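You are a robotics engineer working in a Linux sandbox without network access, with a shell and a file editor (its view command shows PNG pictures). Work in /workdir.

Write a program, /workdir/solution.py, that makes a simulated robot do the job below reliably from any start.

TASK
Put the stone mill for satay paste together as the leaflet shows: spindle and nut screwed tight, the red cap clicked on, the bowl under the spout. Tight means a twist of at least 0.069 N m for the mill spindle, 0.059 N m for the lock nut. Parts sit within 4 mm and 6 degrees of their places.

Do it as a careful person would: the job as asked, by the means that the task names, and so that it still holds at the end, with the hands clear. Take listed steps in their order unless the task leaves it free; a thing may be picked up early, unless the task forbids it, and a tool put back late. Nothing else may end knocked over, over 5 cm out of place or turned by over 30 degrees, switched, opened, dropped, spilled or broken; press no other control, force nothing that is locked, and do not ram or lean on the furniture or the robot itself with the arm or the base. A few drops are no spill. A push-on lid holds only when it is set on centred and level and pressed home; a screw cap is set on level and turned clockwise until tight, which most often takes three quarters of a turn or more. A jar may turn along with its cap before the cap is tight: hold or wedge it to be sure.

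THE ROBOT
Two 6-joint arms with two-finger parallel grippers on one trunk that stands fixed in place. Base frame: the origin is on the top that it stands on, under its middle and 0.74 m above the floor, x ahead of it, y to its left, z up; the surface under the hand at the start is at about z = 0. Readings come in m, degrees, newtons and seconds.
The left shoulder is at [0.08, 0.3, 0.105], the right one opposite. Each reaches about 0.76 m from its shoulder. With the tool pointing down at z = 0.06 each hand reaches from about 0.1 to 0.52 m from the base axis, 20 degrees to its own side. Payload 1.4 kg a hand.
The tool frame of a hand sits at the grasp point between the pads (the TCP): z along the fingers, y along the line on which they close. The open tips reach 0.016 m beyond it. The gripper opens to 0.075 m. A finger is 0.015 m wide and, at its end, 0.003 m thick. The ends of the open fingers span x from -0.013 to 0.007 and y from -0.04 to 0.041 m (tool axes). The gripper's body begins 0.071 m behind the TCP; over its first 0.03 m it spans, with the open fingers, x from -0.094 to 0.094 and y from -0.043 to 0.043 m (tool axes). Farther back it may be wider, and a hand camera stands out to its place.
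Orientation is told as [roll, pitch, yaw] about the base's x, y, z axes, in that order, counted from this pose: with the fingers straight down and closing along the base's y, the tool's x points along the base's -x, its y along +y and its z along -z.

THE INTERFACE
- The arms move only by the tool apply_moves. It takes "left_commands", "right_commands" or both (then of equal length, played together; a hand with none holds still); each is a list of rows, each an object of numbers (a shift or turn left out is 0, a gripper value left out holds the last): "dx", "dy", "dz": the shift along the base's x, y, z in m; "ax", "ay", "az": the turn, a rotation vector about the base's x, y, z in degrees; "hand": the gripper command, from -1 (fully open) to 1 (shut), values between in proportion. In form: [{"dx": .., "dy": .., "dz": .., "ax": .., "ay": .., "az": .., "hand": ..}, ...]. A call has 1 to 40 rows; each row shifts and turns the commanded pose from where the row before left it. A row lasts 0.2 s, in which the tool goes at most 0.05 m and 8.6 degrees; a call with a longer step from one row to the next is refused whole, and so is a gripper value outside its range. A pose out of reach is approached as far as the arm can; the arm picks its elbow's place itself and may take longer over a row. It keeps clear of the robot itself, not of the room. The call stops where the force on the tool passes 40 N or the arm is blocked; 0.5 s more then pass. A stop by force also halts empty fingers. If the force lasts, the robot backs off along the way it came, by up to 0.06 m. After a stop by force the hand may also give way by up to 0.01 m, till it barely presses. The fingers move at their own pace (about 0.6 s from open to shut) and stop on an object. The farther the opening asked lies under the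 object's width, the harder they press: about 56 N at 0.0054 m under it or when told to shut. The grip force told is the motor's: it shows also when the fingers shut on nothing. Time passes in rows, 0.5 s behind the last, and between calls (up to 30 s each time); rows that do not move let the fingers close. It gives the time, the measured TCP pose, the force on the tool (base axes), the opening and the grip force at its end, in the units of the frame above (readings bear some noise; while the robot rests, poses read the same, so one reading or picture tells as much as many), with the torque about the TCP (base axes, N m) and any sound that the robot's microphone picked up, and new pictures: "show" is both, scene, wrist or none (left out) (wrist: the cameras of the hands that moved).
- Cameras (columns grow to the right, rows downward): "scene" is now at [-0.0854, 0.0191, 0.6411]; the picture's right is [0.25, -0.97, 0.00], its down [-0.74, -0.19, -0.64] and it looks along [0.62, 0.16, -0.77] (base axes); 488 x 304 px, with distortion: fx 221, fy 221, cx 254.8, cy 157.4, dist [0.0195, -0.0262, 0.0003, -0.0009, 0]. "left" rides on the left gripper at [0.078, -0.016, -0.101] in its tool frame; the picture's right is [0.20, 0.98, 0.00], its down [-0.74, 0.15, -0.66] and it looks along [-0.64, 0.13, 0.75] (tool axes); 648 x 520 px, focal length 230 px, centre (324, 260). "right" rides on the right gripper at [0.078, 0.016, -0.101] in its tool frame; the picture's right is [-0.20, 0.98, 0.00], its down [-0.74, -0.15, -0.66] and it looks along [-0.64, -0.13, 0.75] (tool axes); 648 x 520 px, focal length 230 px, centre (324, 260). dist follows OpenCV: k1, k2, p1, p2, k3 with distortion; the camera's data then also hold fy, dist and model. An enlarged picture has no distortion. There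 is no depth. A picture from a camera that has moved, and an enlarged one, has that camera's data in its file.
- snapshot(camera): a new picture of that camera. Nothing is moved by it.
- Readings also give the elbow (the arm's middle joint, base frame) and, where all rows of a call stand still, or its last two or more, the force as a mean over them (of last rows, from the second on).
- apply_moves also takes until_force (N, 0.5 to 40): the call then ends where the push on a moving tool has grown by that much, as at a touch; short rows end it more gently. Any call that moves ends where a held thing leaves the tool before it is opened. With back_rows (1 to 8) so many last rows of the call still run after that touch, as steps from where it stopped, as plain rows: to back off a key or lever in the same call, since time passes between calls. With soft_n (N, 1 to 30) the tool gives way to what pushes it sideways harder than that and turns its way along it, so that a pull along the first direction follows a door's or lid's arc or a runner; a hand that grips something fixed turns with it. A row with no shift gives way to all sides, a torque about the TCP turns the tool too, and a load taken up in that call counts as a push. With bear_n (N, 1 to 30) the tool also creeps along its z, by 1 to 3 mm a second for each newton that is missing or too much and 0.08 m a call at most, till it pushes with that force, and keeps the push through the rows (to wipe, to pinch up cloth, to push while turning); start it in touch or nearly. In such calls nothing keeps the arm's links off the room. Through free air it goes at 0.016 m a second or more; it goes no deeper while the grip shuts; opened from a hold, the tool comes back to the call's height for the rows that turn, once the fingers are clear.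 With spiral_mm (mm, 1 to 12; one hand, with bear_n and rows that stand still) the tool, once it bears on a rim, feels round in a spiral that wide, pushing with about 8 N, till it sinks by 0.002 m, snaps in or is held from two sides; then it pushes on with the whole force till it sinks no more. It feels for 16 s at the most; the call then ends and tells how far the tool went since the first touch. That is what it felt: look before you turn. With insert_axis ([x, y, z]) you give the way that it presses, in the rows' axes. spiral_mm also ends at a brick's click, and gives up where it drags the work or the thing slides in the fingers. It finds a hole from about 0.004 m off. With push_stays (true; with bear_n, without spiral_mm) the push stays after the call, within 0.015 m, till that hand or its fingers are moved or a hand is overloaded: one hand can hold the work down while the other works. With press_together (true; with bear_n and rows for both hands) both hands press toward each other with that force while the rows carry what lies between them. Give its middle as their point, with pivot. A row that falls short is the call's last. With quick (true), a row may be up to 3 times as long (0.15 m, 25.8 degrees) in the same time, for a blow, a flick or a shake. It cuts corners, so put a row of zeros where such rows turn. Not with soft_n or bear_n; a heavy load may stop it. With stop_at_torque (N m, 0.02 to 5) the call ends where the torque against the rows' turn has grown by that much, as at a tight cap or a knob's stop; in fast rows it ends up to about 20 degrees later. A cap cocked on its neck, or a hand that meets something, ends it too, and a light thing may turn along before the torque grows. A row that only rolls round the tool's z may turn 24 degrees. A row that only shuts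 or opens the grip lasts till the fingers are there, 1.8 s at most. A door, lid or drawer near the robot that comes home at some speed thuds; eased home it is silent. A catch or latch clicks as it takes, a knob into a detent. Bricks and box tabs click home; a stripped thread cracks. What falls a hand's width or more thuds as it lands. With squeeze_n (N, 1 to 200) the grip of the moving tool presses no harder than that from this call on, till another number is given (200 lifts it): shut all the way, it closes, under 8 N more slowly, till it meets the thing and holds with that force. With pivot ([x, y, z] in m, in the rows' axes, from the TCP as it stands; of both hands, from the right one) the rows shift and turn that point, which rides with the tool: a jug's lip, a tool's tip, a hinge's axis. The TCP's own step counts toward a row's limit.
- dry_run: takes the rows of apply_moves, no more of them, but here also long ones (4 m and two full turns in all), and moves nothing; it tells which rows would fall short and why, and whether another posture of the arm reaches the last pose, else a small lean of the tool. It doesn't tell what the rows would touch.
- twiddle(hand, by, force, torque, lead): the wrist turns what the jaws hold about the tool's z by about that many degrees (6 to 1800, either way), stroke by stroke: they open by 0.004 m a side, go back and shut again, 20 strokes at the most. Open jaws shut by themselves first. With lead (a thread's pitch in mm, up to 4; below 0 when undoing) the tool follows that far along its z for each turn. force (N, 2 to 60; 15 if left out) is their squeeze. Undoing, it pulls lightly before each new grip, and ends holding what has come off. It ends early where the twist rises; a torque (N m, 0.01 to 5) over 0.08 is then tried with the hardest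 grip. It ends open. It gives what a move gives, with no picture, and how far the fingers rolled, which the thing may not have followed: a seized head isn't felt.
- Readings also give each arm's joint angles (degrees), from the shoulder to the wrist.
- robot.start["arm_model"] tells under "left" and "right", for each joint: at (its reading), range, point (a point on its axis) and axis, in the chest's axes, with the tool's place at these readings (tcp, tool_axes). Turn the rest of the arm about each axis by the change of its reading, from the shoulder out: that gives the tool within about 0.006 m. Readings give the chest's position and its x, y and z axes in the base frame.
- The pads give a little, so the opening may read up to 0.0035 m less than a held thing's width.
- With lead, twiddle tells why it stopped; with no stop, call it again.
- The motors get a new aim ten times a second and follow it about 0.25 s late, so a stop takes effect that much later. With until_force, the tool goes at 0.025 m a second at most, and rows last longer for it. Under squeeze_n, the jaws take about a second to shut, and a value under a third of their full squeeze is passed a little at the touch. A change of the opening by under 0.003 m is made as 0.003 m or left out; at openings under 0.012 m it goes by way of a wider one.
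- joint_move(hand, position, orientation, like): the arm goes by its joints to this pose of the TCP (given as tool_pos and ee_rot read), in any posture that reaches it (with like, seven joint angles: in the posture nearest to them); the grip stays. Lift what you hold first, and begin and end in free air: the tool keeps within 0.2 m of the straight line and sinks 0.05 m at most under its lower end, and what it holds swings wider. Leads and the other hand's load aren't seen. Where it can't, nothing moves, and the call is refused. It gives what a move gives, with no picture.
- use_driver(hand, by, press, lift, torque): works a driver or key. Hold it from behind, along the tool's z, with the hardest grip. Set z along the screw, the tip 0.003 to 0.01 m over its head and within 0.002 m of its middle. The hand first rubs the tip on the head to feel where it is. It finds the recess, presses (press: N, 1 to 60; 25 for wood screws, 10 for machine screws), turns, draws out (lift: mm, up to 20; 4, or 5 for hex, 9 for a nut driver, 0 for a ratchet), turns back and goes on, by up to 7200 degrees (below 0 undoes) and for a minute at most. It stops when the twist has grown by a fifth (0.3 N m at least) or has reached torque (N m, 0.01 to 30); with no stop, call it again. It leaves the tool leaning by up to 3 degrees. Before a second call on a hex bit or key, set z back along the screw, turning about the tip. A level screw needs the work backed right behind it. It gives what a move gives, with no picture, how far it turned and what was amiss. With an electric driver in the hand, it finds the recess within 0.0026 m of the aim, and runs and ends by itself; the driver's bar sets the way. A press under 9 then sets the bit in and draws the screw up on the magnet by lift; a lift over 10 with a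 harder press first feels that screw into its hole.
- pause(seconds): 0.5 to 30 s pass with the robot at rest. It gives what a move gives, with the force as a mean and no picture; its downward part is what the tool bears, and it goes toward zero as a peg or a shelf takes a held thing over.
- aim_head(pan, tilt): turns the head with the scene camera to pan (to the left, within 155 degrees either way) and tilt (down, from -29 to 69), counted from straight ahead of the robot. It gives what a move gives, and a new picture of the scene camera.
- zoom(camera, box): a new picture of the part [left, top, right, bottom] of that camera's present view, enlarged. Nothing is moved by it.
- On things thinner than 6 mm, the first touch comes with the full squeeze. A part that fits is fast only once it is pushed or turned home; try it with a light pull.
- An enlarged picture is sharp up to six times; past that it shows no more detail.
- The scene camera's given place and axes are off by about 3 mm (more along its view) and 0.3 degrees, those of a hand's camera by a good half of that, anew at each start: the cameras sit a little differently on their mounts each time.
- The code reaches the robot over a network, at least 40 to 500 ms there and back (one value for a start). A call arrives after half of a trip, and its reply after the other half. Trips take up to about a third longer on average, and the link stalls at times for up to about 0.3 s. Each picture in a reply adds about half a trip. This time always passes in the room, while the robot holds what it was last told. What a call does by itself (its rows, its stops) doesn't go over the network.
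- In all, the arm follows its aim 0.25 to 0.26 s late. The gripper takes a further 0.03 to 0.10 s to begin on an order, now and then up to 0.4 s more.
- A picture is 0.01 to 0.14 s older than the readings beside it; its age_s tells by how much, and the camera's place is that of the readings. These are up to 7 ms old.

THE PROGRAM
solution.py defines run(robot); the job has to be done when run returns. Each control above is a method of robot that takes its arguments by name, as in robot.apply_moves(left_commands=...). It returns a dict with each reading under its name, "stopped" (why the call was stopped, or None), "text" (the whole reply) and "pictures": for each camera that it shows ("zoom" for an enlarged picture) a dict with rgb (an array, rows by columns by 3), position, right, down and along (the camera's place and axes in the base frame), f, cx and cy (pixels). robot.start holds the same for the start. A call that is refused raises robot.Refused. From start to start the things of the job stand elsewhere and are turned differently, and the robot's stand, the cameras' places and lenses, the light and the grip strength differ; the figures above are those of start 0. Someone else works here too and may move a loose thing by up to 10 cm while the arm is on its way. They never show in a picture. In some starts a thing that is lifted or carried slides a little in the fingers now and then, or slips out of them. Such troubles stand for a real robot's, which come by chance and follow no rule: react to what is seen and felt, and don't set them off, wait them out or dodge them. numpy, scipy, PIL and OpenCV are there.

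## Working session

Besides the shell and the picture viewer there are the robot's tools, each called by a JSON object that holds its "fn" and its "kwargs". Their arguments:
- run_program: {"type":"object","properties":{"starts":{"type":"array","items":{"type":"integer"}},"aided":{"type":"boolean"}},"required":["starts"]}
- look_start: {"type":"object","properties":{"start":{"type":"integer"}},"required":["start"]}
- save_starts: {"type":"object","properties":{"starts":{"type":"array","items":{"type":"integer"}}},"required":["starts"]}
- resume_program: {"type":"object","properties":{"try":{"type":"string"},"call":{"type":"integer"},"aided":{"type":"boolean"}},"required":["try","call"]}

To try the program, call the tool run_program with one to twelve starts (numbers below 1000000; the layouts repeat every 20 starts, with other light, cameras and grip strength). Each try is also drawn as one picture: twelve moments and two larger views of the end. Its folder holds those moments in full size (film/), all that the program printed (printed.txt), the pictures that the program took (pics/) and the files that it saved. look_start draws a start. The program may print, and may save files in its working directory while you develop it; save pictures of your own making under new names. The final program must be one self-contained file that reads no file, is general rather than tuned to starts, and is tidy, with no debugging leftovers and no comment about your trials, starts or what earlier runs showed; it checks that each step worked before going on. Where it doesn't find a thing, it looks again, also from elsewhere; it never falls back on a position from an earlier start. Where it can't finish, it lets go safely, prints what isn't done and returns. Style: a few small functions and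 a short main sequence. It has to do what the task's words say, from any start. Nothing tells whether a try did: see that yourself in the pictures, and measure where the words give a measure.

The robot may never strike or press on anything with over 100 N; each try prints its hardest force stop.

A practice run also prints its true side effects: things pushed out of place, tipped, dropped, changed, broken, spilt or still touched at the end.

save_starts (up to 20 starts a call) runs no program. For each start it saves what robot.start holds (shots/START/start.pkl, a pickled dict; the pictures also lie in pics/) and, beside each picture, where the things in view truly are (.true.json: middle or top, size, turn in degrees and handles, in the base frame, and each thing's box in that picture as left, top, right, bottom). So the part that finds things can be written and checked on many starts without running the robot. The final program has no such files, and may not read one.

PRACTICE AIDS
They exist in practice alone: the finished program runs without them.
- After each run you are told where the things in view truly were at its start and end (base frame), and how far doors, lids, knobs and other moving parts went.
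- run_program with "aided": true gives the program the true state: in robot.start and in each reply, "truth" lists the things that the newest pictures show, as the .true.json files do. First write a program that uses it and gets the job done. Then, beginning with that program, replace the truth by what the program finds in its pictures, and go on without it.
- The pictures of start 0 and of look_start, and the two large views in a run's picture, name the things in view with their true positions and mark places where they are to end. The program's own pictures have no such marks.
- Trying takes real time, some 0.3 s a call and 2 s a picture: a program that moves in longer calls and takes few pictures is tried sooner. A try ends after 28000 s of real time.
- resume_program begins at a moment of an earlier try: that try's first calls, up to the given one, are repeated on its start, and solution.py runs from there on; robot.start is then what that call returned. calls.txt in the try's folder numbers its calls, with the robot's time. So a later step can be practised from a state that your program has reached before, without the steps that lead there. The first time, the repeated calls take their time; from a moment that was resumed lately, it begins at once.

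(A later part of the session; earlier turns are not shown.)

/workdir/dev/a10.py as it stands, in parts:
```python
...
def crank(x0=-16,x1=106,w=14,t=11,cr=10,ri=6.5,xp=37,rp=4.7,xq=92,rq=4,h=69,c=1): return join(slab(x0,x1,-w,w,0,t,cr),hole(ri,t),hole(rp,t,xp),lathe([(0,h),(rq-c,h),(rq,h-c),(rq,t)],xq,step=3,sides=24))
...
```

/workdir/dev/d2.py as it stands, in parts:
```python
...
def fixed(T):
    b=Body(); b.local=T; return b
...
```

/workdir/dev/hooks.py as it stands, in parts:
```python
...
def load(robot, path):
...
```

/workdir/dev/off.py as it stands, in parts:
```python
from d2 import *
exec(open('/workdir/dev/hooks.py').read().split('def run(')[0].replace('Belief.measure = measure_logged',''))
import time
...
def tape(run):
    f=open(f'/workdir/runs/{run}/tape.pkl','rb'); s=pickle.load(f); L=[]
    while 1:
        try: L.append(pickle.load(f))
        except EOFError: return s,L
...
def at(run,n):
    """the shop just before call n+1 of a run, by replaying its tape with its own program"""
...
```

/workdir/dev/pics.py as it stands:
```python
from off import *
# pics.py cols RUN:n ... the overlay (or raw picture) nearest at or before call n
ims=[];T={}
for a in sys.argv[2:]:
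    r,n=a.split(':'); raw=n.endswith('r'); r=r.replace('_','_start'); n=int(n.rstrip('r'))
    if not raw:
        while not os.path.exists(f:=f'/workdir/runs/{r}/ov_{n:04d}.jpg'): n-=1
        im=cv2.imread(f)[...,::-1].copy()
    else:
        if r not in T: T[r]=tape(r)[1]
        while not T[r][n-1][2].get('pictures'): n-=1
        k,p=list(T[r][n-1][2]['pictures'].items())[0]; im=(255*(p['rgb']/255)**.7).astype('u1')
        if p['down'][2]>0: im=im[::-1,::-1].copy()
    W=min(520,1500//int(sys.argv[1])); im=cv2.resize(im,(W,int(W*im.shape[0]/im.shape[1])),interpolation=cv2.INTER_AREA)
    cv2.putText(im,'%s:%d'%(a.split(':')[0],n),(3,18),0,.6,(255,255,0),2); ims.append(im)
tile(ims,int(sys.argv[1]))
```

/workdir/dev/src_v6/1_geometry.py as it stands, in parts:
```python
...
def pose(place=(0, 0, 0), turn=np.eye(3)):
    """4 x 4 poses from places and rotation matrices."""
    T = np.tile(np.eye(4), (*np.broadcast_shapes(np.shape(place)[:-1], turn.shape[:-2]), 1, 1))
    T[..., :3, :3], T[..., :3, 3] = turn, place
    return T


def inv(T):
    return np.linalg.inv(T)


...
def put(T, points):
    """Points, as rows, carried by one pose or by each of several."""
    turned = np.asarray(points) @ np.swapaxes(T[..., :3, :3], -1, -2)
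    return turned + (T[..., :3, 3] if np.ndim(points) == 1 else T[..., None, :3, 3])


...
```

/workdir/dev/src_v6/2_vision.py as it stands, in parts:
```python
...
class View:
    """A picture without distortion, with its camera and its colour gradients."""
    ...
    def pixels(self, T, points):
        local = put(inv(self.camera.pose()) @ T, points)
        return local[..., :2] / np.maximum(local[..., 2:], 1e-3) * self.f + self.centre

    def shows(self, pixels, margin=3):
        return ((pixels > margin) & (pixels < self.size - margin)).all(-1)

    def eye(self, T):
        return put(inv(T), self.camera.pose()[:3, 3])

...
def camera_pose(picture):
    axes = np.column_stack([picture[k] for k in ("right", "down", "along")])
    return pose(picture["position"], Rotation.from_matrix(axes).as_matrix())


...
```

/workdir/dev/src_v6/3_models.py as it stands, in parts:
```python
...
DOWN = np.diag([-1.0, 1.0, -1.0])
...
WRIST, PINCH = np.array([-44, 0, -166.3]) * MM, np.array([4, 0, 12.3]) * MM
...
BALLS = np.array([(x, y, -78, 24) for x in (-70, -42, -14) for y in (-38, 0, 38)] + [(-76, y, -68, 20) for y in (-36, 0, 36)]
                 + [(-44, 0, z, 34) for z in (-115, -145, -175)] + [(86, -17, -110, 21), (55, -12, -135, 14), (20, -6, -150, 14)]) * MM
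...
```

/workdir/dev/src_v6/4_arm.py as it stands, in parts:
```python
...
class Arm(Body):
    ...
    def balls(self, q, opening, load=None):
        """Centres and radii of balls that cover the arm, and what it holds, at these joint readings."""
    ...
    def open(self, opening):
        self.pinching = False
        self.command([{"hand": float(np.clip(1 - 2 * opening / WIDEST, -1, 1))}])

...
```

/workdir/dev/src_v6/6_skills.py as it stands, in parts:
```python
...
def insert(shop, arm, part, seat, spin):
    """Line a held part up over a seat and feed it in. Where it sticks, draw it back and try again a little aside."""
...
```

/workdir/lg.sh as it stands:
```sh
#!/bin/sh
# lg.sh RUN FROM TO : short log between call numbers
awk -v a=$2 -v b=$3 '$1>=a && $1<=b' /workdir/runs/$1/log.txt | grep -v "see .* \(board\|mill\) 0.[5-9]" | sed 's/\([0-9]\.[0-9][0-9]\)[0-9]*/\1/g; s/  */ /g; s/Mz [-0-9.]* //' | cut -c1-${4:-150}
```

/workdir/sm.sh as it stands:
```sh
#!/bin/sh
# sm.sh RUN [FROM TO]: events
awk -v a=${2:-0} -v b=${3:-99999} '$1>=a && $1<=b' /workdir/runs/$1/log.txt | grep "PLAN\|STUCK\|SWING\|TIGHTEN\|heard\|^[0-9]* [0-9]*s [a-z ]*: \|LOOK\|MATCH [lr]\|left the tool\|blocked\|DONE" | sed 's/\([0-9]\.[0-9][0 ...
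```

```bash
cd /workdir; export OMP_NUM_THREADS=1 OPENBLAS_NUM_THREADS=1; cat > /tmp/x.py <<'E'
import pickle,numpy as np,sys
f=open('/workdir/runs/032_start84/tape.pkl','rb'); s=pickle.load(f); n=0
while n<1195:
    name,kw,r=pickle.load(f); n+=1
    if n>=1160 and name=='apply_moves':
        rows=kw['right_commands']
        print(n,r['right_joint angles'] if 'right_joint angles' in r else [k for k in r], np.round([sum(x.get(k,0) for x in rows) for k in ('ax','ay','az')],1))
        if n in(1177,1189): print(r['text'][-700:])
E
python3 /tmp/x.py | cut -c1-900; grep -c "out of reach" runs/03[012]*/log.txt
```

```text
1160 [54.1, 12.5, 0.0, 110.2, 55.6, 72.0, 58.7] [ 0. -0. -0.]
1161 [54.1, 11.5, 0.0, 108.8, 59.3, 72.0, 58.6] [-1.  1. -0.]
1162 [11.3, 18.0, 0.0, 72.4, 75.5, 12.7, -78.6] [ 82.6 -74.   63. ]
1166 [9.6, 19.9, 0.0, 79.4, 75.7, 4.7, -86.5] [7.7 1.9 0.4]
1167 [9.6, 17.7, 0.0, 83.3, 66.6, 4.6, -79.4] [ 0.2 -0.5 -0.4]
1168 [9.6, 17.0, 0.0, 83.7, 65.4, 4.6, -78.0] [ 0.1 -0.2  0.1]
1169 [9.6, 16.7, 0.0, 84.3, 64.4, 4.5, -77.6] [-0.  -0.2  0.1]
1170 [9.6, 16.7, 0.0, 84.1, 65.3, 4.5, -78.3] [-0.1  0.   0.1]
1171 [9.6, 16.7, 0.0, 84.1, 65.3, 4.5, -78.3] [-0.  -0.   0.1]
1172 [9.6, 16.7, 0.0, 84.0, 65.3, 4.5, -78.3] [-0.  -0.   0.1]
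1176 [9.6, 17.7, 0.0, 83.2, 69.2, 2.8, -82.7] [2.5 0.5 0.2]
1177 [9.5, 17.7, 0.0, 83.2, 69.2, 2.8, -82.7] [ 0.9  0.7 -0.3]
.3, 92.7, -1.5]
left_elbow: [-0.0072, 0.295, 0.354]
right_tool_pos: [0.3965, -0.0774, 0.2441]
right_ee_rot: [-43.8, -86.2, 142.9]
right_contact_force: [-2.1, -0.3, -0.2]
right_moment: [-0.02, 0.02, -0.02]
right_opening: 0.0169
right_gripper_force: 36.7
right_joint angles: [9.5, 17.7, 0.0, 83.2, 69.2, 2.8, -82.7]
right_elbow: [0.159, -0.2829, 0.3558]
right hand out of reach, approached as far as the arm can: row 1 (row 1: joint 5 at its end (1 is at the shoulder); short by 0.007 m and 2.0 degrees)
right joints allow a turn about the tool's z of: [220.0, -40.0]
chest position: [-0.0001, -0.0001, 0.1051]
chest axes: [[1.0, 0.0, 0.0], [0.0, 1.0, 0.0], [0.0, 0.0, 1.0]]
head pan, tilt: [0.0, 55.0]
1181 [9.5, 18.0, 0.0, 83.2, 69.2, 2.6, -82.8] [ 1.9  0.9 -0.2]
1182 [9.5, 17.0, 0.0, 87.1, 60.4, 2.4, -76.1] [ 1.8  0.7 -0.2]
1183 [9.5, 14.3, 0.0, 91.2, 51.0, 2.4, -68.6] [ 1.6 -0.2  0. ]
1184 [9.6, 10.3, 0.0, 99.0, 31.7, 2.4, -53.2] [1.5 0.2 0.3]
1185 [9.7, 8.3, 0.0, 104.8, 15.4, 2.4, -40.3] [1.1 0.3 0.8]
1186 [9.7, 7.4, 0.0, 107.1, 9.2, 2.4, -35.5] [ 0.8 -0.1  1.1]
1187 [9.7, 7.4, 0.0, 107.5, 8.0, 2.4, -34.7] [ 0.6 -0.1  1.2]
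1188 [9.7, 7.4, 0.0, 107.3, 9.7, 2.2, -36.9] [ 0.6 -0.1  1.2]
1189 [9.8, 7.4, 0.0, 107.2, 9.8, 2.2, -37.1] [0.5 0.6 1. ]
, 39.3, 92.7, -1.5]
left_elbow: [-0.0072, 0.295, 0.354]
right_tool_pos: [0.3966, -0.0744, 0.23]
right_ee_rot: [-64.7, -87.0, 162.7]
right_contact_force: [0.1, -0.3, 0.3]
right_moment: [0.01, -0.03, -0.02]
right_opening: 0.0169
right_gripper_force: 36.3
right_joint angles: [9.8, 7.4, 0.0, 107.2, 9.8, 2.2, -37.1]
right_elbow: [0.1132, -0.2911, 0.3671]
right hand out of reach, approached as far as the arm can: row 2 (row 2: joint 5 at its end (1 is at the shoulder); short by 0.004 m and 1.0 degrees)
right joints allow a turn about the tool's z of: [180.0, -90.0]
chest position: [-0.0001, -0.0001, 0.1051]
chest axes: [[1.0, 0.0, 0.0], [0.0, 1.0, 0.0], [0.0, 0.0, 1.0]]
head pan, tilt: [0.0, 55.0]
1193 [14.7, -50.7, 0.0, 120.2, 56.1, 5.6, -38.6] [-1.9 -1.2  1.8]
1194 [16.5, -62.1, 0.0, 143.6, 36.1, 7.3, -30.6] [-0.1 -0.   0.1]
runs/030_start22/log.txt:0
runs/030_start27/log.txt:0
runs/030_start34/log.txt:0
runs/030_start39/log.txt:0
runs/030_start41/log.txt:0
runs/030_start43/log.txt:0
runs/030_start49/log.txt:0
runs/030_start57/log.txt:0
runs/030_start58/log.txt:0
runs/030_start60/log.txt:0
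runs/030_start65/log.txt:0
runs/030_start77/log.txt:1
runs/031_start57/log.txt:0
runs/032_start50/log.txt:0
runs/032_start51/log.txt:0
runs/032_start52/log.txt:0
runs/032_start54/log.txt:0
runs/032_start56/log.txt:0
runs/032_start59/log.txt:0
runs/032_start66/log.txt:0
runs/032_start68/log.txt:0
runs/032_start82/log.txt:0
runs/032_start84/log.txt:54
runs/032_start93/log.txt:0
runs/032_start97/log.txt:0
```

```bash
cd /workdir; export OMP_NUM_THREADS=1 OPENBLAS_NUM_THREADS=1; cat > /tmp/x.py <<'E'
import pickle,numpy as np,sys,glob,re
for run in sorted(glob.glob('/workdir/runs/03[02]_*')):
    f=open(run+'/tape.pkl','rb'); s=pickle.load(f); n=0; big=[]
    while 1:
        try: name,kw,r=pickle.load(f); n+=1
        except EOFError: break
        if name=='apply_moves':
            h='left' if 'left_commands' in kw else 'right'
            q=r[h+'_joint angles']
            if abs(q[5]-90)>70: big.append((n,round(q[5]-90)))
    segs=[]
    for n,v in big:
        if segs and n-segs[-1][1]<15: segs[-1][1]=n; segs[-1][2]=max(segs[-1][2],abs(v))
        else: segs.append([n,n,abs(v)])
    print(run[-11:],segs)
E
python3 /tmp/x.py; ls dev
```

```text
030_start22 [[928, 1035, 72]]
030_start27 []
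030_start34 [[104, 107, 75], [160, 187, 70]]
030_start39 []
030_start41 []
030_start43 []
030_start49 []
030_start57 [[115, 115, 74], [133, 227, 72], [454, 479, 73]]
030_start58 []
030_start60 []
030_start65 []
030_start77 [[107, 107, 73], [125, 227, 72], [449, 473, 72], [1144, 1184, 79]]
032_start50 [[832, 832, 79]]
032_start51 [[685, 790, 73]]
032_start52 []
032_start54 [[101, 106, 80], [185, 185, 70], [681, 748, 77]]
032_start56 [[110, 113, 75], [137, 137, 70], [164, 166, 70], [229, 229, 70]]
032_start59 []
032_start66 []
032_start68 [[1139, 1182, 74]]
032_start82 [[723, 831, 72]]
032_start84 [[101, 243, 71], [1162, 1206, 88], [1263, 1454, 88], [1512, 1546, 79]]
032_start93 [[105, 147, 79], [175, 217, 71]]
032_start97 [[136, 136, 74], [486, 510, 81]]
a1.py
a10.py
a11.py
a2.py
a3.py
a4.py
a5.py
a6.py
a7.py
a8.py
a9.py
b1.py
b2.py
b3.py
b4.py
b5.py
b6.py
b7.py
b8.py
b9.py
c1.py
c2.py
calib.pkl
d2.py
dbg.py
e1.py
e2.py
e3.py
e31.py
e32.py
e33.py
e4.py
e5.py
e6.py
e7.py
ed.py
exp1.py
f1.py
f2.py
f3.py
f4.py
fin.py
g1.py
g2.py
g3.py
geo.py
h1.py
h2.py
h3.py
h4.py
h5.py
h6.py
h7.py
hooks.py
k1.py
kin.py
kin2.py
l1.py
l10.py
l11.py
l12.py
l2.py
l3.py
l4.py
l5.py
l6.py
l7.py
l8.py
l9.py
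m1.py
m10.py
m11.py
m2.py
m3.py
m4.py
m5.py
m6.py
m7.py
m8.py
m9.py
mill0.py
n1.py
n2.py
n3.py
n4.py
n5.py
n6.py
n7.py
n8.py
off.py
pics.py
q1.py
q2.py
q3.py
q4.py
q5.py
replay.py
src_v1
src_v2
src_v3
src_v4
src_v5
src_v6
t1.py
t2.py
t3.py
t4.py
t5.py
t6.py
t7.py
t8.py
```

```bash
cd /workdir; ./lg.sh 032_start59 409 420 230 | cut -d' ' -f1,3-; echo; ./sm.sh 032_start68 400 800; grep -n "met something" runs/032_start68/log.txt
```

```text
410 PLAN crank arm right cost 8.7 lean 53 [-25.69 73.73 56.11 4.57 28.51 25.37] seat
411 mv r 1 [0. 0. 0.] p [ 398.9 -331.9 404.4] F [-0.1, 1.3, -2.2] o 30.3 0.0 
412 mv r 29 [-229.33 89.07 -297.79] p [ 172.7 -241.7 109.3] F [1.7, -0.3, 1.0] o 30.3 0.0 
413 see right f230 mill 0.00 [ 0. -0. 0. -0. -0. -0.] MISS
414 see right f700 crank arm 0.73 [ 0.95 0.06 1.05 -0.39 0.36 0.18] 
415 mv r 6 [ -5.73 -1.28 -39.08] p [ 166. -244.9 69.4] F [-0.1, -0.7, 0.5] o 30.3 0.0 
416 mv r 3 [0.78 1.54 0.65] p [ 166.7 -243.6 69.7] F [-0.2, -0.3, -0.7] o 30.3 0.1 
417 see right f700 crank arm 0.74 [ 0.06 -1.16 -2.6 -0.31 -0.22 0.46] 
418 mv r 4 [ 0.01 0.59 -23.7 ] p [ 167. -243.4 53.1] F [-0.4, 0.4, 0.7] o 30.3 0.1 stops so far: 1, the hardest at 40 N | stopped in row 4 (right hand): the force on the tool passed its limit at 40 N (the readings are from af
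418 crank arm: the arm met something
419 mv r 9 [-4.93 6.41 58.83] p [ 161.2 -236.5 110.1] F [-0.5, -1.5, -2.6] o 30.3 0.1 stops so far: 1, the hardest at 40 N
420 mv r 26 [240.64 -97.71 293.83] p [ 403.8 -334.6 407.4] F [-1.5, 0.6, -1.3] o 30.3 0.0 stops so far: 1, the hardest at 40 N

437 SWING upper stone right -69.07 0.0;471 LOOK crank arm right 9 9 0.82 88;472 MATCH right crank arm 0.80 90;476 PLAN crank arm left cost 0.8 lean 52 ;536 LOOK drive peg left 10 10 0.54 10;537 MATCH left drive peg 0.89 30;541 PLAN drive peg left cost 5.6 lean 75 ;615 STUCK drive peg 11.83;643 STUCK drive peg 11.09;671 STUCK drive peg 30.59;709 STUCK drive peg 33.25;712 drive peg: the arm met something;749 LOOK drive peg left 9 9 0.57 10;750 MATCH left drive peg 0.89 29;754 PLAN drive peg left cost 5.9 lean 75 ;
1203:712 1175s drive peg: the arm met something
```

```bash
cd /workdir; ./lg.sh 032_start68 585 713 170 | grep -v "see \| mv .* [0-9] \[\|down" | cut -d' ' -f1,3- | head -100;  ./lg.sh 032_start68 709 713 260 | cut -d' ' -f1,3-; python3 dev/pics.py 3 032_59:414 032_59:417 032_59:413 032_68:615 032_68:614 032_68:709
```

```text
585 feed 4.23 7.84 [-0.49 0.68 -0. 0.29 0.23 -0.04]
586 feed -0.88 5.73 [-0.16 0.46 0. 0.2 0.6 0.28]
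589 TRUTH drive peg [0.41, -0.01, 0.17] -98.0 7 belief [411.88 -15.58 172.02] out 25.7 spin 91.7
606 TRUTH drive peg [0.41, -0.01, 0.16] -96.0 4 belief [411.48 -15.25 160.96] out 14.3 spin 89.7
607 feed 11.50 0.12 [ 0.2 -0.47 -0. -0.12 -0.04 -0.25]
608 feed 11.22 2.77 [ 0.61 -0.55 -0. -0.3 -0.37 -0.38]
609 feed 11.07 5.61 [ 0.11 -1. -0. -0.54 -0.62 -0.3 ]
610 feed 10.79 8.40 [-0.62 -1.65 -0. -0.49 -0.53 -0.1 ]
611 feed 10.65 11.26 [ 0.69 -0. 0. -0.33 -0.61 -0.11]
612 feed 10.57 14.16 [ 0.92 0.59 -0. -0.13 -0.59 -0.11]
615 TRUTH drive peg [0.41, -0.01, 0.15] -95.0 5 belief [410.13 -13.55 158.37] out 11.8 spin 89.9
615 STUCK drive peg 11.83
635 TRUTH drive peg [0.41, -0.01, 0.15] -93.0 2 belief [410.98 -14.14 158.45] out 11.8 spin 90.3
636 feed 12.28 3.51 [ 1.16 -0.38 -0. -0.27 -0.39 0.17]
637 feed 12.11 6.36 [ 1.14 -0.36 -0. -0.05 -0.58 -0.05]
638 feed 11.06 8.29 [ 0.48 -0.26 -0. -0.17 -0.3 -0.23]
639 feed 11.03 11.26 [ 0.26 -0.91 -0. -0.32 -0.46 -0.23]
640 feed 11.02 14.26 [ 0.62 -0.98 -0. -0.39 -0.84 -0.26]
643 TRUTH drive peg [0.41, -0.01, 0.15] -93.0 3 belief [410.54 -13.8 157.68] out 11.1 spin 89.7
643 STUCK drive peg 11.09
663 TRUTH drive peg [0.41, -0.01, 0.17] -91.0 2 belief [412.32 -14.12 177.18] out 30.6 spin 89.9
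664 feed 30.11 2.49 [ 2.98 0.5 0. -0.75 -1.39 -0.03]
665 feed 28.32 3.74 [ 3.58 -0.67 0. 0.01 -1.15 0.23]
666 feed 28.43 6.87 [ 3.26 -0.84 0. -0.07 -1. 0.13]
667 feed 29.45 10.90 [ 3.12 -0.47 0. -0.61 -1.22 0.26]
668 feed 28.92 13.40 [ 3.02 -0.69 0. -0.42 -1.15 0.35]
671 TRUTH drive peg [0.41, -0.01, 0.17] -90.0 2 belief [413.86 -14.21 177.23] out 30.6 spin 90.4
671 STUCK drive peg 30.59
699 TRUTH drive peg [0.41, -0.00, 0.18] -89.0 9 belief [413.4 -8.59 180.32] out 33.7 spin 90.4
700 feed 29.31 -1.31 [ 2.38 -0.67 -0. -0.05 -0.83 0.64]
701 feed 28.88 1.23 [ 2.11 -0.76 -0. -0.27 -0.69 0.35]
702 feed 28.37 3.71 [ 3.14 0.32 -0. -0.19 -0.58 0.54]
703 feed 27.99 6.30 [ 1.8 -1.2 -0. -0.22 -0.49 0.04]
704 feed 27.60 8.87 [ 2.52 -0.1 -0. -0.22 -0.49 0.14]
705 feed 27.26 11.52 [ 1.45 -2.17 -0. -0.17 -0.73 0.05]
706 feed 26.86 14.12 [ 1.99 -1.09 -0. -0.09 -0.65 0.14]
709 TRUTH drive peg [0.41, -0.01, 0.18] -89.0 5 belief [416.19 -13.01 179.91] out 33.3 spin 90.2
709 STUCK drive peg 33.25
712 drive peg: the arm met something
709 see left f507 drive peg 0.00 [0. 0. 0. 0. 0. 0.] MISS
709 see left f507 drive peg 0.00 [0. 0. 0. 0. 0. 0.] MISS
709 see left f507 drive peg 0.00 [0. 0. 0. 0. 0. 0.] MISS
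709 see left f507 drive peg 0.00 [0. 0. 0. 0. 0. 0.] MISS
709 see scene f1124 upper stone 0.76 [-0.59 -0.26 0.01 0. 0. 0.03] 
709 see left f507 upper stone 0.00 [ 0. -0. 0. 0. -0. 0.] MISS
709 see scene f1124 drive peg 0.69 [ 3.35 0.8 6.35 -2.22 0.01 0.08] 
709 TRUTH drive peg [0.41, -0.01, 0.18] -89.0 5 belief [416.19 -13.01 179.91] out 33.3 spin 90.2
709 STUCK drive peg 33.25
710 mv l 1 [10.84 -4.17 14.91] p [404. -5.8 200.8] F [3.2, -1.8, 27.0] o 14.6 36.8 
711 mv l 4 [ 0.01 -0.06 -14.18] p [403.1 -6.3 199.7] F [-2.6, 2.6, 33.4] o 14.6 37.0 
712 mv l 3 [ 0.76 0.34 -10.47] p [403.7 -4.2 214.7] F [0.7, 1.2, 2.9] o 14.6 37.2 stops so far: 1, the hardest at 41 N | stopped in row 2 (left hand): the force on the tool passed its limit at 41 N (the readings are from after the stop); the commanded po
712 drive peg: the arm met something
713 mv l 1 [0. 0. 0.] p [403.7 -4.4 215.6] F [0.0, 1.6, 3.1] o 14.6 36.9 stops so far: 1, the hardest at 41 N
```

View /tmp/a.png

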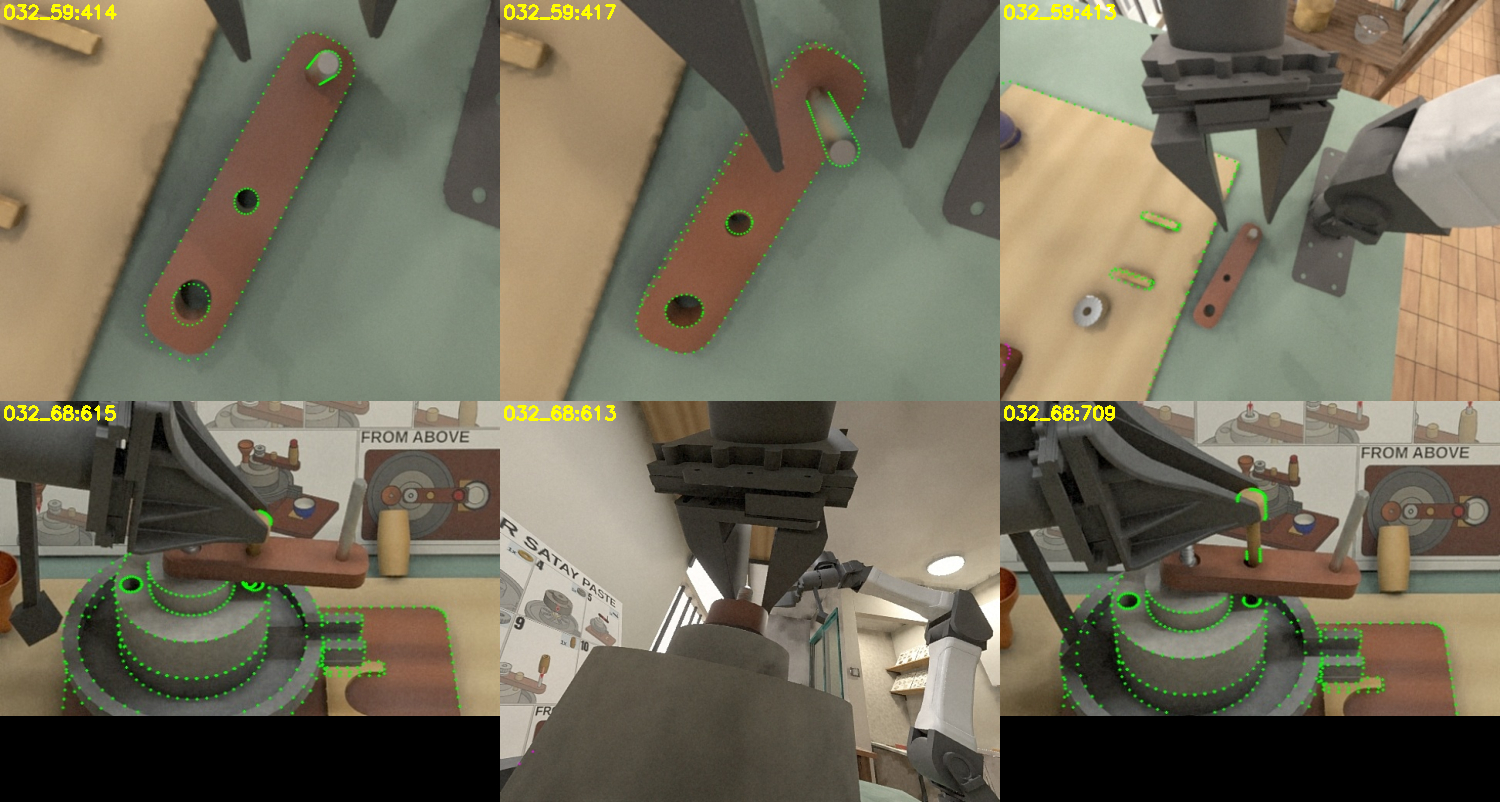

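```bash
cd /workdir; ./lg.sh 032_start68 541 672 170 | grep  "see .*\(peg\|stone\|crank\)\|TRUTH\|STUCK" | cut -d' ' -f1,3- | head -90
```

```text
545 see left f700 drive peg 0.86 [-0.73 0.66 0.32 -0.1 0.06 -2.96] 
548 see left f700 drive peg 0.84 [-0.74 0.23 0.16 -0.04 0.04 0.54] 
556 see left f700 drive peg 0.84 [ 0.3 -0.12 -0.71 -0.05 -0.03 0.69] 
567 see left f443 drive peg 0.74 [ 0.02 -0.28 -0.78 -0.18 -0.04 0. ] 
567 see left f443 crank arm 0.69 [ 2.04 1.18 1.35 0.11 0.38 -0.29] 
567 see scene f1124 crank arm 0.77 [ 0. 0.01 -0.01 -0. -0.01 0.03] 
567 see scene f1124 drive peg 0.64 [-0. 0.13 0.03 -0.18 -0.02 0. ] 
572 see left f537 drive peg 0.66 [-0. 0.12 0.03 0.33 -0.02 0. ] 
572 see left f537 crank arm 0.65 [-0.02 -0.06 -0.31 -0.05 -0.03 -0.05] 
572 see scene f1124 crank arm 0.78 [-0. 0.01 -0.01 0. -0. 0.01] 
572 see scene f1124 drive peg 0.72 [ 0.01 -0.37 -0.02 -0.13 -0. -0.01] 
577 see left f584 drive peg 0.65 [-0.02 0.27 -0.08 -0.03 0. 0. ] 
577 see left f584 crank arm 0.62 [ 0.37 -1.06 0.9 0.05 0.09 -0.07] 
577 see scene f1124 crank arm 0.78 [ 0. 0. -0.01 0. -0.01 0.01] 
577 see scene f1124 drive peg 0.64 [-0.03 0.95 0.02 0.46 0.01 0.01] 
579 TRUTH drive peg [0.41, -0.01, 0.18] -98.0 6 belief [412.49 -16.61 186.61] out 40.2 spin 91.5
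589 see left f700 drive peg 0.73 [ 0.01 0.06 0.05 0.32 -0.03 0. ] 
589 see left f700 crank arm 0.86 [-0.45 0.29 -0.33 0.31 0.56 -0.82] 
589 see scene f1124 crank arm 0.75 [ 0.01 -0.09 -0.04 0.04 -0.04 0.01] 
589 see scene f1124 drive peg 0.65 [-0.01 0.38 -0.06 0.13 0.01 0. ] 
589 TRUTH drive peg [0.41, -0.01, 0.17] -98.0 7 belief [411.88 -15.58 172.02] out 25.7 spin 91.7
592 see left f531 drive peg 0.73 [ 0.03 -0.53 0.15 -0.12 -0.01 0. ] 
592 see scene f1124 upper stone 0.77 [ 0.02 -0.04 -0.02 -0.06 -0.02 -0.11] 
592 see left f531 upper stone 0.49 [ 0.14 -0.34 -0.06 -0.44 -0.16 -0.21] 
592 see scene f1124 drive peg 0.61 [-0.01 0.36 -0.07 0.17 0.01 0. ] 
599 see left f533 drive peg 0.67 [-0.01 0.91 0.17 1.43 0.02 -0. ] 
599 see scene f1124 upper stone 0.77 [-0.02 -0.01 0.01 0. 0.01 -0.04] 
599 see left f533 upper stone 0.69 [ 0.02 0.06 0.2 -0.16 0.12 -0.1 ] 
599 see scene f1124 drive peg 0.44 [-0.02 0.56 -0.08 0.13 0.01 0. ] 
604 see left f537 drive peg 0.63 [-0.02 0.53 0.1 1.02 0.03 -0. ] 
604 see scene f1124 upper stone 0.76 [-0. -0.01 0.01 0. 0.01 -0.01] 
604 see left f537 upper stone 0.69 [ 0.72 -0.35 -0.35 -0. -0.06 0.06] 
604 see scene f1124 drive peg 0.57 [ 0.04 0.47 -0.01 0.43 0.02 0.03] 
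606 TRUTH drive peg [0.41, -0.01, 0.16] -96.0 4 belief [411.48 -15.25 160.96] out 14.3 spin 89.7
615 see left f654 drive peg 0.00 [ 0. 0. -0. 0. -0. 0.] MISS
615 see left f654 drive peg 0.00 [ 0. 0. -0. 0. -0. 0.] MISS
615 see left f654 drive peg 0.00 [ 0. 0. -0. 0. -0. 0.] MISS
615 see left f654 drive peg 0.00 [ 0. 0. -0. 0. -0. 0.] MISS
615 see scene f1124 upper stone 0.73 [-0.02 -0.04 0. -0. 0.01 -0.01] 
615 see left f654 upper stone 0.62 [ 0. 1.25 -0.21 -0.07 0.08 -0.04] 
615 see scene f1124 drive peg 0.77 [0.05 2.64 1. 4.83 0.11 0.01] 
615 TRUTH drive peg [0.41, -0.01, 0.15] -95.0 5 belief [410.13 -13.55 158.37] out 11.8 spin 89.9
615 STUCK drive peg 11.83
621 see left f587 drive peg 0.69 [ 0.01 -0.02 -0.18 0.04 -0. -0. ] 
621 see scene f1124 upper stone 0.74 [-0.09 -0.07 0.01 -0. 0. -0.19] 
621 see left f587 upper stone 0.70 [-0.39 0.05 0.41 0.01 0.03 0. ] 
621 see scene f1124 drive peg 0.54 [-0.07 1.03 -0.26 0.86 0.04 -0.01] 
628 see left f503 drive peg 0.00 [-0. 0. 0. -0. 0. -0.] MISS
628 see left f503 drive peg 0.00 [-0. 0. 0. -0. 0. -0.] MISS
628 see left f503 drive peg 0.00 [-0. 0. 0. -0. 0. -0.] MISS
628 see left f503 drive peg 0.00 [-0. 0. 0. -0. 0. -0.] MISS
628 see scene f1124 upper stone 0.77 [ 0.01 -0.02 0.01 -0. 0. 0.04] 
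628 see left f503 upper stone 0.59 [ 0.49 -0.35 -0.24 -0.19 0.05 0.03] 
628 see scene f1124 drive peg 0.62 [0.03 0.58 0.42 0.03 0.01 0.03] 
633 see left f570 drive peg 0.00 [ 0. 0. 0. -0. 0. -0.] MISS
633 see left f570 drive peg 0.00 [ 0. 0. 0. -0. 0. -0.] MISS
633 see left f570 drive peg 0.00 [ 0. 0. 0. -0. 0. -0.] MISS
633 see left f570 drive peg 0.00 [ 0. 0. 0. -0. 0. -0.] MISS
633 see scene f1124 upper stone 0.77 [-0.01 -0.02 0.01 -0. 0.01 -0.02] 
633 see left f570 upper stone 0.73 [ 0.55 -1.02 0.28 -0.06 0.21 0.06] 
633 see scene f1124 drive peg 0.73 [ 0. -0.85 -0.03 -1.04 -0. -0. ] 
635 TRUTH drive peg [0.41, -0.01, 0.15] -93.0 2 belief [410.98 -14.14 158.45] out 11.8 spin 90.3
643 see left f647 drive peg 0.00 [ 0. 0. 0. -0. -0. 0.] MISS
643 see left f647 drive peg 0.00 [ 0. 0. 0. -0. -0. 0.] MISS
643 see left f647 drive peg 0.00 [ 0. 0. 0. -0. -0. 0.] MISS
643 see left f647 drive peg 0.00 [ 0. 0. 0. -0. -0. 0.] MISS
643 see scene f1124 upper stone 0.74 [-0.05 -0.06 0.01 -0. 0. 0.04] 
643 see left f647 upper stone 0.73 [ 0.61 -0.08 -0.12 -0.13 0.19 -0. ] 
643 see scene f1124 drive peg 0.76 [-0.19 2.8 -0.1 4.06 0.22 -0.06] 
643 TRUTH drive peg [0.41, -0.01, 0.15] -93.0 3 belief [410.54 -13.8 157.68] out 11.1 spin 89.7
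643 STUCK drive peg 11.09
649 see left f557 drive peg 0.00 [ 0. 0. 0. -0. 0. 0.] MISS
649 see left f557 drive peg 0.00 [ 0. 0. 0. -0. 0. 0.] MISS
649 see left f557 drive peg 0.00 [ 0. 0. 0. -0. 0. 0.] MISS
649 see left f557 drive peg 0.00 [ 0. 0. 0. -0. 0. 0.] MISS
649 see scene f1124 upper stone 0.76 [-0.08 -0.01 0.01 -0. 0.01 0.21] 
649 see left f557 upper stone 0.66 [-0.76 0.18 -0.09 0.13 0.03 0.01] 
649 see scene f1124 drive peg 0.82 [0. 1.07 0.3 0.79 0.02 0. ] 
656 see left f504 drive peg 0.00 [ 0. 0. 0. 0. -0. -0.] MISS
656 see left f504 drive peg 0.00 [ 0. 0. 0. 0. -0. -0.] MISS
656 see left f504 drive peg 0.00 [ 0. 0. 0. 0. -0. -0.] MISS
656 see left f504 drive peg 0.00 [ 0. 0. 0. 0. -0. -0.] MISS
656 see scene f1124 upper stone 0.77 [ 0. -0.02 0.01 -0. 0. -0.04] 
656 see left f504 upper stone 0.72 [ 0.29 -0.02 -0.4 0.06 0.09 -0.01] 
656 see scene f1124 drive peg 0.74 [-0.01 2.14 -0.06 2.56 0. 0. ] 
661 see left f492 drive peg 0.00 [ 0. 0. 0. 0. -0. 0.] MISS
661 see left f492 drive peg 0.00 [ 0. 0. 0. 0. -0. 0.] MISS
661 see left f492 drive peg 0.00 [ 0. 0. 0. 0. -0. 0.] MISS
661 see left f492 drive peg 0.00 [ 0. 0. 0. 0. -0. 0.] MISS
661 see scene f1124 upper stone 0.76 [ 0.01 -0. 0.01 -0. 0. 0.01] 
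```

```bash
cd /workdir/dev; export OMP_NUM_THREADS=1 OPENBLAS_NUM_THREADS=1; cat > /tmp/x.py <<'E'
import sys; sys.path.insert(0,'/workdir/dev')
from off import *
import pickle
f=open('/workdir/runs/032_start59/tape.pkl','rb'); s=pickle.load(f); n=0
R={}
while n<460:
    name,kw,r=pickle.load(f); n+=1; R[n]=(name,kw,r)
for n in (416,418,419,453,454,455,456,457,458,459):
    name,kw,r=R[n]
    if name!='apply_moves': continue
    turn = Rotation.from_euler("xyz", r["right_ee_rot"], degrees=True).as_matrix()
    T=pose(r['right_tool_pos'],turn@DOWN)
    print(n,r['right_joint angles'],'tcp',T[:3,3]*1e3,'z',T[:3,2],'cam',put(T,BALLS[-3,:3]*(1,-1,1))*1e3,'wrist',put(T,WRIST)*1e3,'elbow',r['right_elbow'])
print(R[418][2]['text'][-900:])
E
python3 /tmp/x.py; ls ../runs/032_start59 | grep -v ov_ | head -20
```

```text
416 [-24.9, 12.1, 0.0, 136.5, 78.2, 61.3, 25.1] tcp [ 166.7 -243.6   69.7] z [-0.38  0.7  -0.6 ] cam [ 200.17 -267.05  204.29] wrist [ 241.67 -384.29  134.34] elbow [0.1289, -0.3319, 0.363]
418 [-24.9, 15.3, 0.0, 137.8, 73.6, 61.3, 25.0] tcp [ 167.  -243.4   53.1] z [-0.38  0.7  -0.6 ] cam [ 199.97 -266.86  187.81] wrist [ 241.64 -384.13  118.03] elbow [0.141, -0.338, 0.3598]
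419 [-2.4, -25.1, 0.0, 131.4, 82.6, 78.6, 53.5] tcp [ 161.2 -236.5  110.1] z [-0.14  0.2  -0.97] cam [ 145.42 -179.94  237.91] wrist [ 208.15 -306.13  260.23] elbow [-0.032, -0.2959, 0.3439]
453 [-9.6, 12.5, 0.0, 130.5, 79.2, 67.2, 23.3] tcp [ 166.6 -236.6   66.8] z [-0.55  0.49 -0.68] cam [ 194.11 -238.14  204.73] wrist [ 279.73 -337.36  148.3 ] elbow [0.1359, -0.313, 0.363]
454 [-9.7, 12.3, 0.0, 130.3, 79.1, 67.2, 23.0] tcp [ 167.4 -237.2   67.1] z [-0.54  0.49 -0.69] cam [ 193.82 -238.86  205.24] wrist [ 279.94 -337.97  149.39] elbow [0.1348, -0.313, 0.363]
456 [-10.2, 14.7, 0.0, 131.9, 74.7, 67.2, 23.0] tcp [ 168.6 -238.    49.8] z [-0.53  0.49 -0.69] cam [ 193.67 -239.53  188.2 ] wrist [ 279.65 -339.35  133.4 ] elbow [0.146, -0.315, 0.3599]
457 [-10.0, 14.7, 0.0, 132.0, 74.1, 67.3, 23.3] tcp [ 169.5 -237.9   48.1] z [-0.53  0.48 -0.7 ] cam [ 193.96 -238.68  186.61] wrist [ 280.13 -338.84  132.75] elbow [0.146, -0.315, 0.3599]
458 [-10.2, 15.3, 0.0, 132.1, 74.0, 67.4, 23.3] tcp [ 168.7 -238.    46.6] z [-0.53  0.49 -0.69] cam [ 194.39 -239.29  184.89] wrist [ 279.75 -339.55  129.94] elbow [0.148, -0.316, 0.3601]
7]
left_moment: [0.03, 0.0, 0.03]
left_opening: 0.0648
left_gripper_force: 0.0
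left_joint angles: [-5.3, -22.1, 0.0, 87.5, 37.2, 88.9, -1.9]
left_elbow: [-0.0189, 0.293, 0.3499]
right_tool_pos: [0.167, -0.2434, 0.0531]
right_ee_rot: [-0.9, 53.0, -63.0]
right_contact_force: [-0.4, 0.4, 0.7]
right_mean force: [2.02, -13.28, 24.5]
right_moment: [-0.01, 0.04, 0.0]
right_opening: 0.0303
right_gripper_force: 0.1
right_joint angles: [-24.9, 15.3, 0.0, 137.8, 73.6, 61.3, 25.0]
right_elbow: [0.141, -0.338, 0.3598]
right joints allow a turn about the tool's z of: [50.0, -40.0]
chest position: [0.0001, 0.0, 0.105]
chest axes: [[1.0, 0.0, 0.0], [0.0, 1.0, 0.0], [0.0, 0.0, 1.0]]
head pan, tilt: [0.0, 55.1]
stops so far: 1, the hardest at 40 N
stopped in row 4 (right hand): the force on the tool passed its limit at 40 N (the readings are from after the stop); the commanded pose is now the measured one
calls.txt
film
film.png
log.txt
obs.pkl
pics
printed.txt
solution.py
state_p0.pkl
state_p1.pkl
state_p10.pkl
state_p2.pkl
state_p3.pkl
state_p4.pkl
state_p5.pkl
state_p6.pkl
state_p7.pkl
state_p8.pkl
state_p9.pkl
tape.pkl
```

```bash
cd /workdir/dev; export OMP_NUM_THREADS=1 OPENBLAS_NUM_THREADS=1; cat off.py | head -80; cat l7.py | head -40
```

```text
from d2 import *
exec(open('/workdir/dev/hooks.py').read().split('def run(')[0].replace('Belief.measure = measure_logged',''))
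import time
def say(*a): pass
class Still:
    def __init__(s,start): s.start=start
def truth_shop(s):
    """a shop with the parts of layout s at their true places (tilts ignored)"""
    start=pickle.load(open(f'/workdir/shots/{s}/start.pkl','rb')); shop=Shop(Still(start)); t=survey_data(s)[1]; Z=about(2,-90*DEG)
    shop.belief.fix(shop.mill,None,pose(np.array(t['stone mill base']['centre'])+[0,.045,.045],Z),np.ones(6))
    shop.belief.fix(shop.board,None,pose((*t['stone mill board']['centre'][:2],0),Z),np.ones(6))
    for p in shop.parts:
        x=t.get(NAMES.get(p.name,p.name))
        if x: shop.belief.fix(p,None,pose((*x['centre'][:2],x['centre'][2]-p.height/2),about(2,x['yaw']*DEG))@pose((-.045*(p.name=='crank arm'),0,0)),np.ones(6))
    return shop,t
def seated(shop,p): shop.belief.fix(p,p.seat.host,p.seat.pose(),np.ones(6))
def tape(run):
    f=open(f'/workdir/runs/{run}/tape.pkl','rb'); s=pickle.load(f); L=[]
    while 1:
        try: L.append(pickle.load(f))
        except EOFError: return s,L
def observations(run):
    s,L=tape(run); f=open(f'/workdir/runs/{run}/obs.pkl','rb'); O=[]
    while 1:
        try: n,name,sc,T,scr,C=pickle.load(f)
        except EOFError: return O
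        p=list(L[n-1][2]['pictures'].values())[0]; O.append(dict(n=n,name=name,score=sc,T=C@T,screens=[put(C,x) for x in scr],pic=p,C=C,cam=L[n-1][1].get('camera')))
def OV(o): return View(o['pic'],fixed(o['C']))
def state(run,tag):
    return load(Still(None),f'/workdir/runs/{run}/state_{tag}.pkl')[0]
def at(run,n):
    """the shop just before call n+1 of a run, by replaying its tape with its own program"""
    import os,re
    run=run.replace('_','_start') if 'start' not in run else run; path=f'/workdir/data/state_at_{run}_{n}.pkl'
    if not os.path.exists(path):
        class Stop(BaseException): pass
        G={'__name__':'sol'}; cwd=os.getcwd(); os.chdir('/tmp'); exec(compile(open(f'/workdir/runs/{run}/solution.py').read(),'sol','exec'),G)
        k,n0=[(int(m[1]),int(m[2])) for m in re.finditer(r'SAVED p(\d+) call (\d+)',open(f'/workdir/runs/{run}/log.txt').read()) if int(m[2])<=n][-1]
        f=open(f'/workdir/runs/{run}/tape.pkl','rb'); start=pickle.load(f)
        class R:
            Refused=KeyError; n=0; truth={}; clock=0; log=open('/dev/null','w'); obs=open('/dev/null','wb')
            def nxt(s):
                if s.n>=n: raise Stop
                s.n+=1; return pickle.load(f)[2]
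            def __getattr__(s,k): return lambda **kw: s.nxt()
        r=R(); r.start=start; G['DEV']['robot']=r; G['Belief'].measure=G['_measure']; G['tell']=G['say']
        shop,=G['load'](r,f'/workdir/runs/{run}/state_p{k}.pkl'); G['DEV']['n0']=0
        while r.n<n0: r.nxt()
        try:
            for p in shop.parts[k:]: G['persist'](shop,G['_install'],p)
            for p in (shop.peg,*shop.parts[-2:]): G['persist'](shop,G['recheck'],p)
        except Stop: pass
        os.chdir('/workdir/data'); G['save'](shop,f'at_{run}_{n}'); os.chdir(cwd)
    return load(Still(None),path)[0]

def with_leaflet(shop,run,n=None):
    run=run.replace('_','_start') if 'start' not in run else run
    f=open(f'/workdir/runs/{run}/tape.pkl','rb'); s=pickle.load(f); L=s['truth']+[x for _ in range(n or 22) for x in pickle.load(f)[2].get('truth',[])]
    lf=[x for x in L if x['name']=='stone mill leaflet'][-1]; shop.leaflet=Body('leaflet',LEAFLET)
    shop.belief.fix(shop.leaflet,None,pose((*lf['centre'][:2],0),about(2,lf['yaw']*DEG))@pose((0,-.0965,.005),about(0,-29.5*DEG)),np.ones(6)); return shop
from off import *
Arm.allows=lambda s,T: True
def limit(shop,arm,H,p,span):
    q=arm.solve(backed(H,np.array([0,.05]))); c,r=arm.balls(q,span); out=[]
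    for th in shop.known():
        if th is p: continue
        d=(distances(put(inv(th.pose()),c),th.shape.blocks).min(0)-r); i=np.unravel_index(d.argmin(),d.shape)
        if d.min()<.01: out.append('%s %.1f@%d%s'%(th.name,d.min()*1e3,i[0],np.round(put(inv(H),c[0][i[1]])*1e3).astype(int).tolist()))
    return out
def best(shop,p,tag):
    print(tag)
    opts=pose(p.hold,aim((np.arange(-180,180,5)*DEG)[:,None],np.arange(-180,180,5)*DEG).reshape(-1,3,3))@pose(-PINCH); hands=p.pose()@opts
    for arm in shop.arms:
        q=arm.solve(backed(hands,np.c_[[0,.05]])); st=arm.strain(q).max(0); ok=np.isfinite(st)&(np.abs(hands[:,2,1])<.75)
        g=shop.clearances(arm,*arm.balls(q[:,ok],p.width+.012),[p]).min((0,1))
        for i in np.argsort(-g)[:2]:
            H=hands[ok][i]; print('   ',arm.name,'gap %.1f strain %.1f'%(g[i]*1e3,st[ok][i]),'z',H[:3,2],'y',H[:3,1],'lean %.0f'%(np.arccos(-opts[ok][i][2,2])/DEG),limit(shop,arm,H,p,p.width+.012))
run='030_57'; shop=with_leaflet(at(run,866),run,866); p=shop.parts[7]
best(shop,p,'full')
for q in shop.parts[3:7]: q.placed=False
best(shop,p,'no crank'); print(plan(shop,p,p.pose(),p.seat)[0])
for q in shop.parts[:3]: q.placed=False
best(shop,p,'bare'); print([plan(shop,p,p.pose(),r)[0] for r in rests(shop,p)])
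run='030_39'; shop=with_leaflet(at(run,858),run,858); p=shop.parts[4]; r=route(shop,p); print(r is p.seat,plan(shop,p,p.pose(),r)[0],plan(shop,p,r.pose(),p.seat)[0])
```

```bash
cd /workdir/dev; export OMP_NUM_THREADS=1 OPENBLAS_NUM_THREADS=1; cat > /tmp/x.py <<'E'
import sys; sys.path.insert(0,'/workdir/dev')
from off import *
for n in (418,459):
    shop=at('032_59',n); arm=shop.arms[1]
    c,r=arm.balls(arm.q,arm.opening); z=c[:,2]-r; i=np.argsort(z)[:4]
    print(n,'hand',arm.hand.pose()[:3,3]*1e3,'low',z[i]*1e3,put(inv(arm.hand.pose()),c[i])*1e3,c[i]*1e3,'crank',shop.crank.pose()[:3,3]*1e3, shop.crank.pose()[:3,2])
E
python3 /tmp/x.py; grep "TRUTH crank" ../runs/032_start59/log.txt | head -3; cd ..; python3 dev/pics.py 2 032_59:413r 032_59:417r;  ls runs/032_start59/pics | sed -n '150,175p'
```

```text
418 hand [ 162.58 -244.09   53.95] low [15.36 16.18 17.   22.21] [[-76.  36. -68.]
 [-76.  -0. -68.]
 [-76. -36. -68.]
 [-70.  38. -78.]] [[ 243.28 -313.65   35.36]
 [ 212.02 -331.5    36.18]
 [ 180.77 -349.34   37.  ]
 [ 247.29 -316.15   46.21]] crank [ 170.88 -145.5     0.36] [0.02 0.02 1.  ]
459 hand [ 165.26 -240.9    45.37] low [19.05 19.17 19.29 26.35] [[-76. -36. -68.]
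 [-76.   0. -68.]
 [-76.  36. -68.]
 [-70. -38. -78.]] [[ 220.05 -333.93   39.05]
 [ 243.21 -306.37   39.17]
 [ 266.37 -278.81   39.29]
 [ 220.95 -337.35   50.35]] crank [ 171.54 -144.93    0.32] [0. 0. 1.]
404 636s TRUTH crank arm [0.167, -0.188, 0.035] -100.0 0 belief [ 164.07 -189.29   36.03] out -148.8 spin -10.2
442 705s TRUTH crank arm [0.167, -0.188, 0.035] -100.0 0 belief [ 164.13 -189.27   34.13] out -149.4 spin -10.1
481 742s TRUTH crank arm [0.386, 0.09, 0.219] -130.0 0 belief [381.86  89.9  219.4 ] out 36.6 spin -39.9
106_left.png
1070_left.json
1070_left.png
1071_zoom.json
1071_zoom.png
1072_zoom.json
1072_zoom.png
107_zoom.json
107_zoom.png
1086_left.json
1086_left.png
1087_zoom.json
1087_zoom.png
1088_zoom.json
1088_zoom.png
108_zoom.json
108_zoom.png
1092_left.json
1092_left.png
1093_zoom.json
1093_zoom.png
1094_zoom.json
1094_zoom.png
1097_left.json
1097_left.png
1098_zoom.json
```

```bash
cd /workdir/dev; export OMP_NUM_THREADS=1 OPENBLAS_NUM_THREADS=1; cat > /tmp/x.py <<'E'
import sys; sys.path.insert(0,'/workdir/dev')
from off import *
s,L=tape('032_start59')
out=[]
for n in (413,):
    p=list(L[n-1][2]['pictures'].values())[0]; v=View(p,fixed(camera_pose(p))); im=cv2.resize((255*(p['rgb']/255)**.7).astype('u1'),None,fx=2,fy=2)
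    for x in np.arange(0,.31,.05):
        for y in np.arange(-.45,-.1,.05):
            u=v.pixels(np.eye(4),np.array([[x,y,0]]))[0]*2
            if v.shows(u/2): cv2.circle(im,tuple(u.astype(int).tolist()),3,(255,0,0),-1); cv2.putText(im,'%d,%d'%(round(x*100),round(y*100)),tuple(u.astype(int).tolist()),0,.4,(255,255,0))
    cv2.imwrite('/tmp/a.png',im[...,::-1])
E
python3 /tmp/x.py
```

```text
(no output)
```

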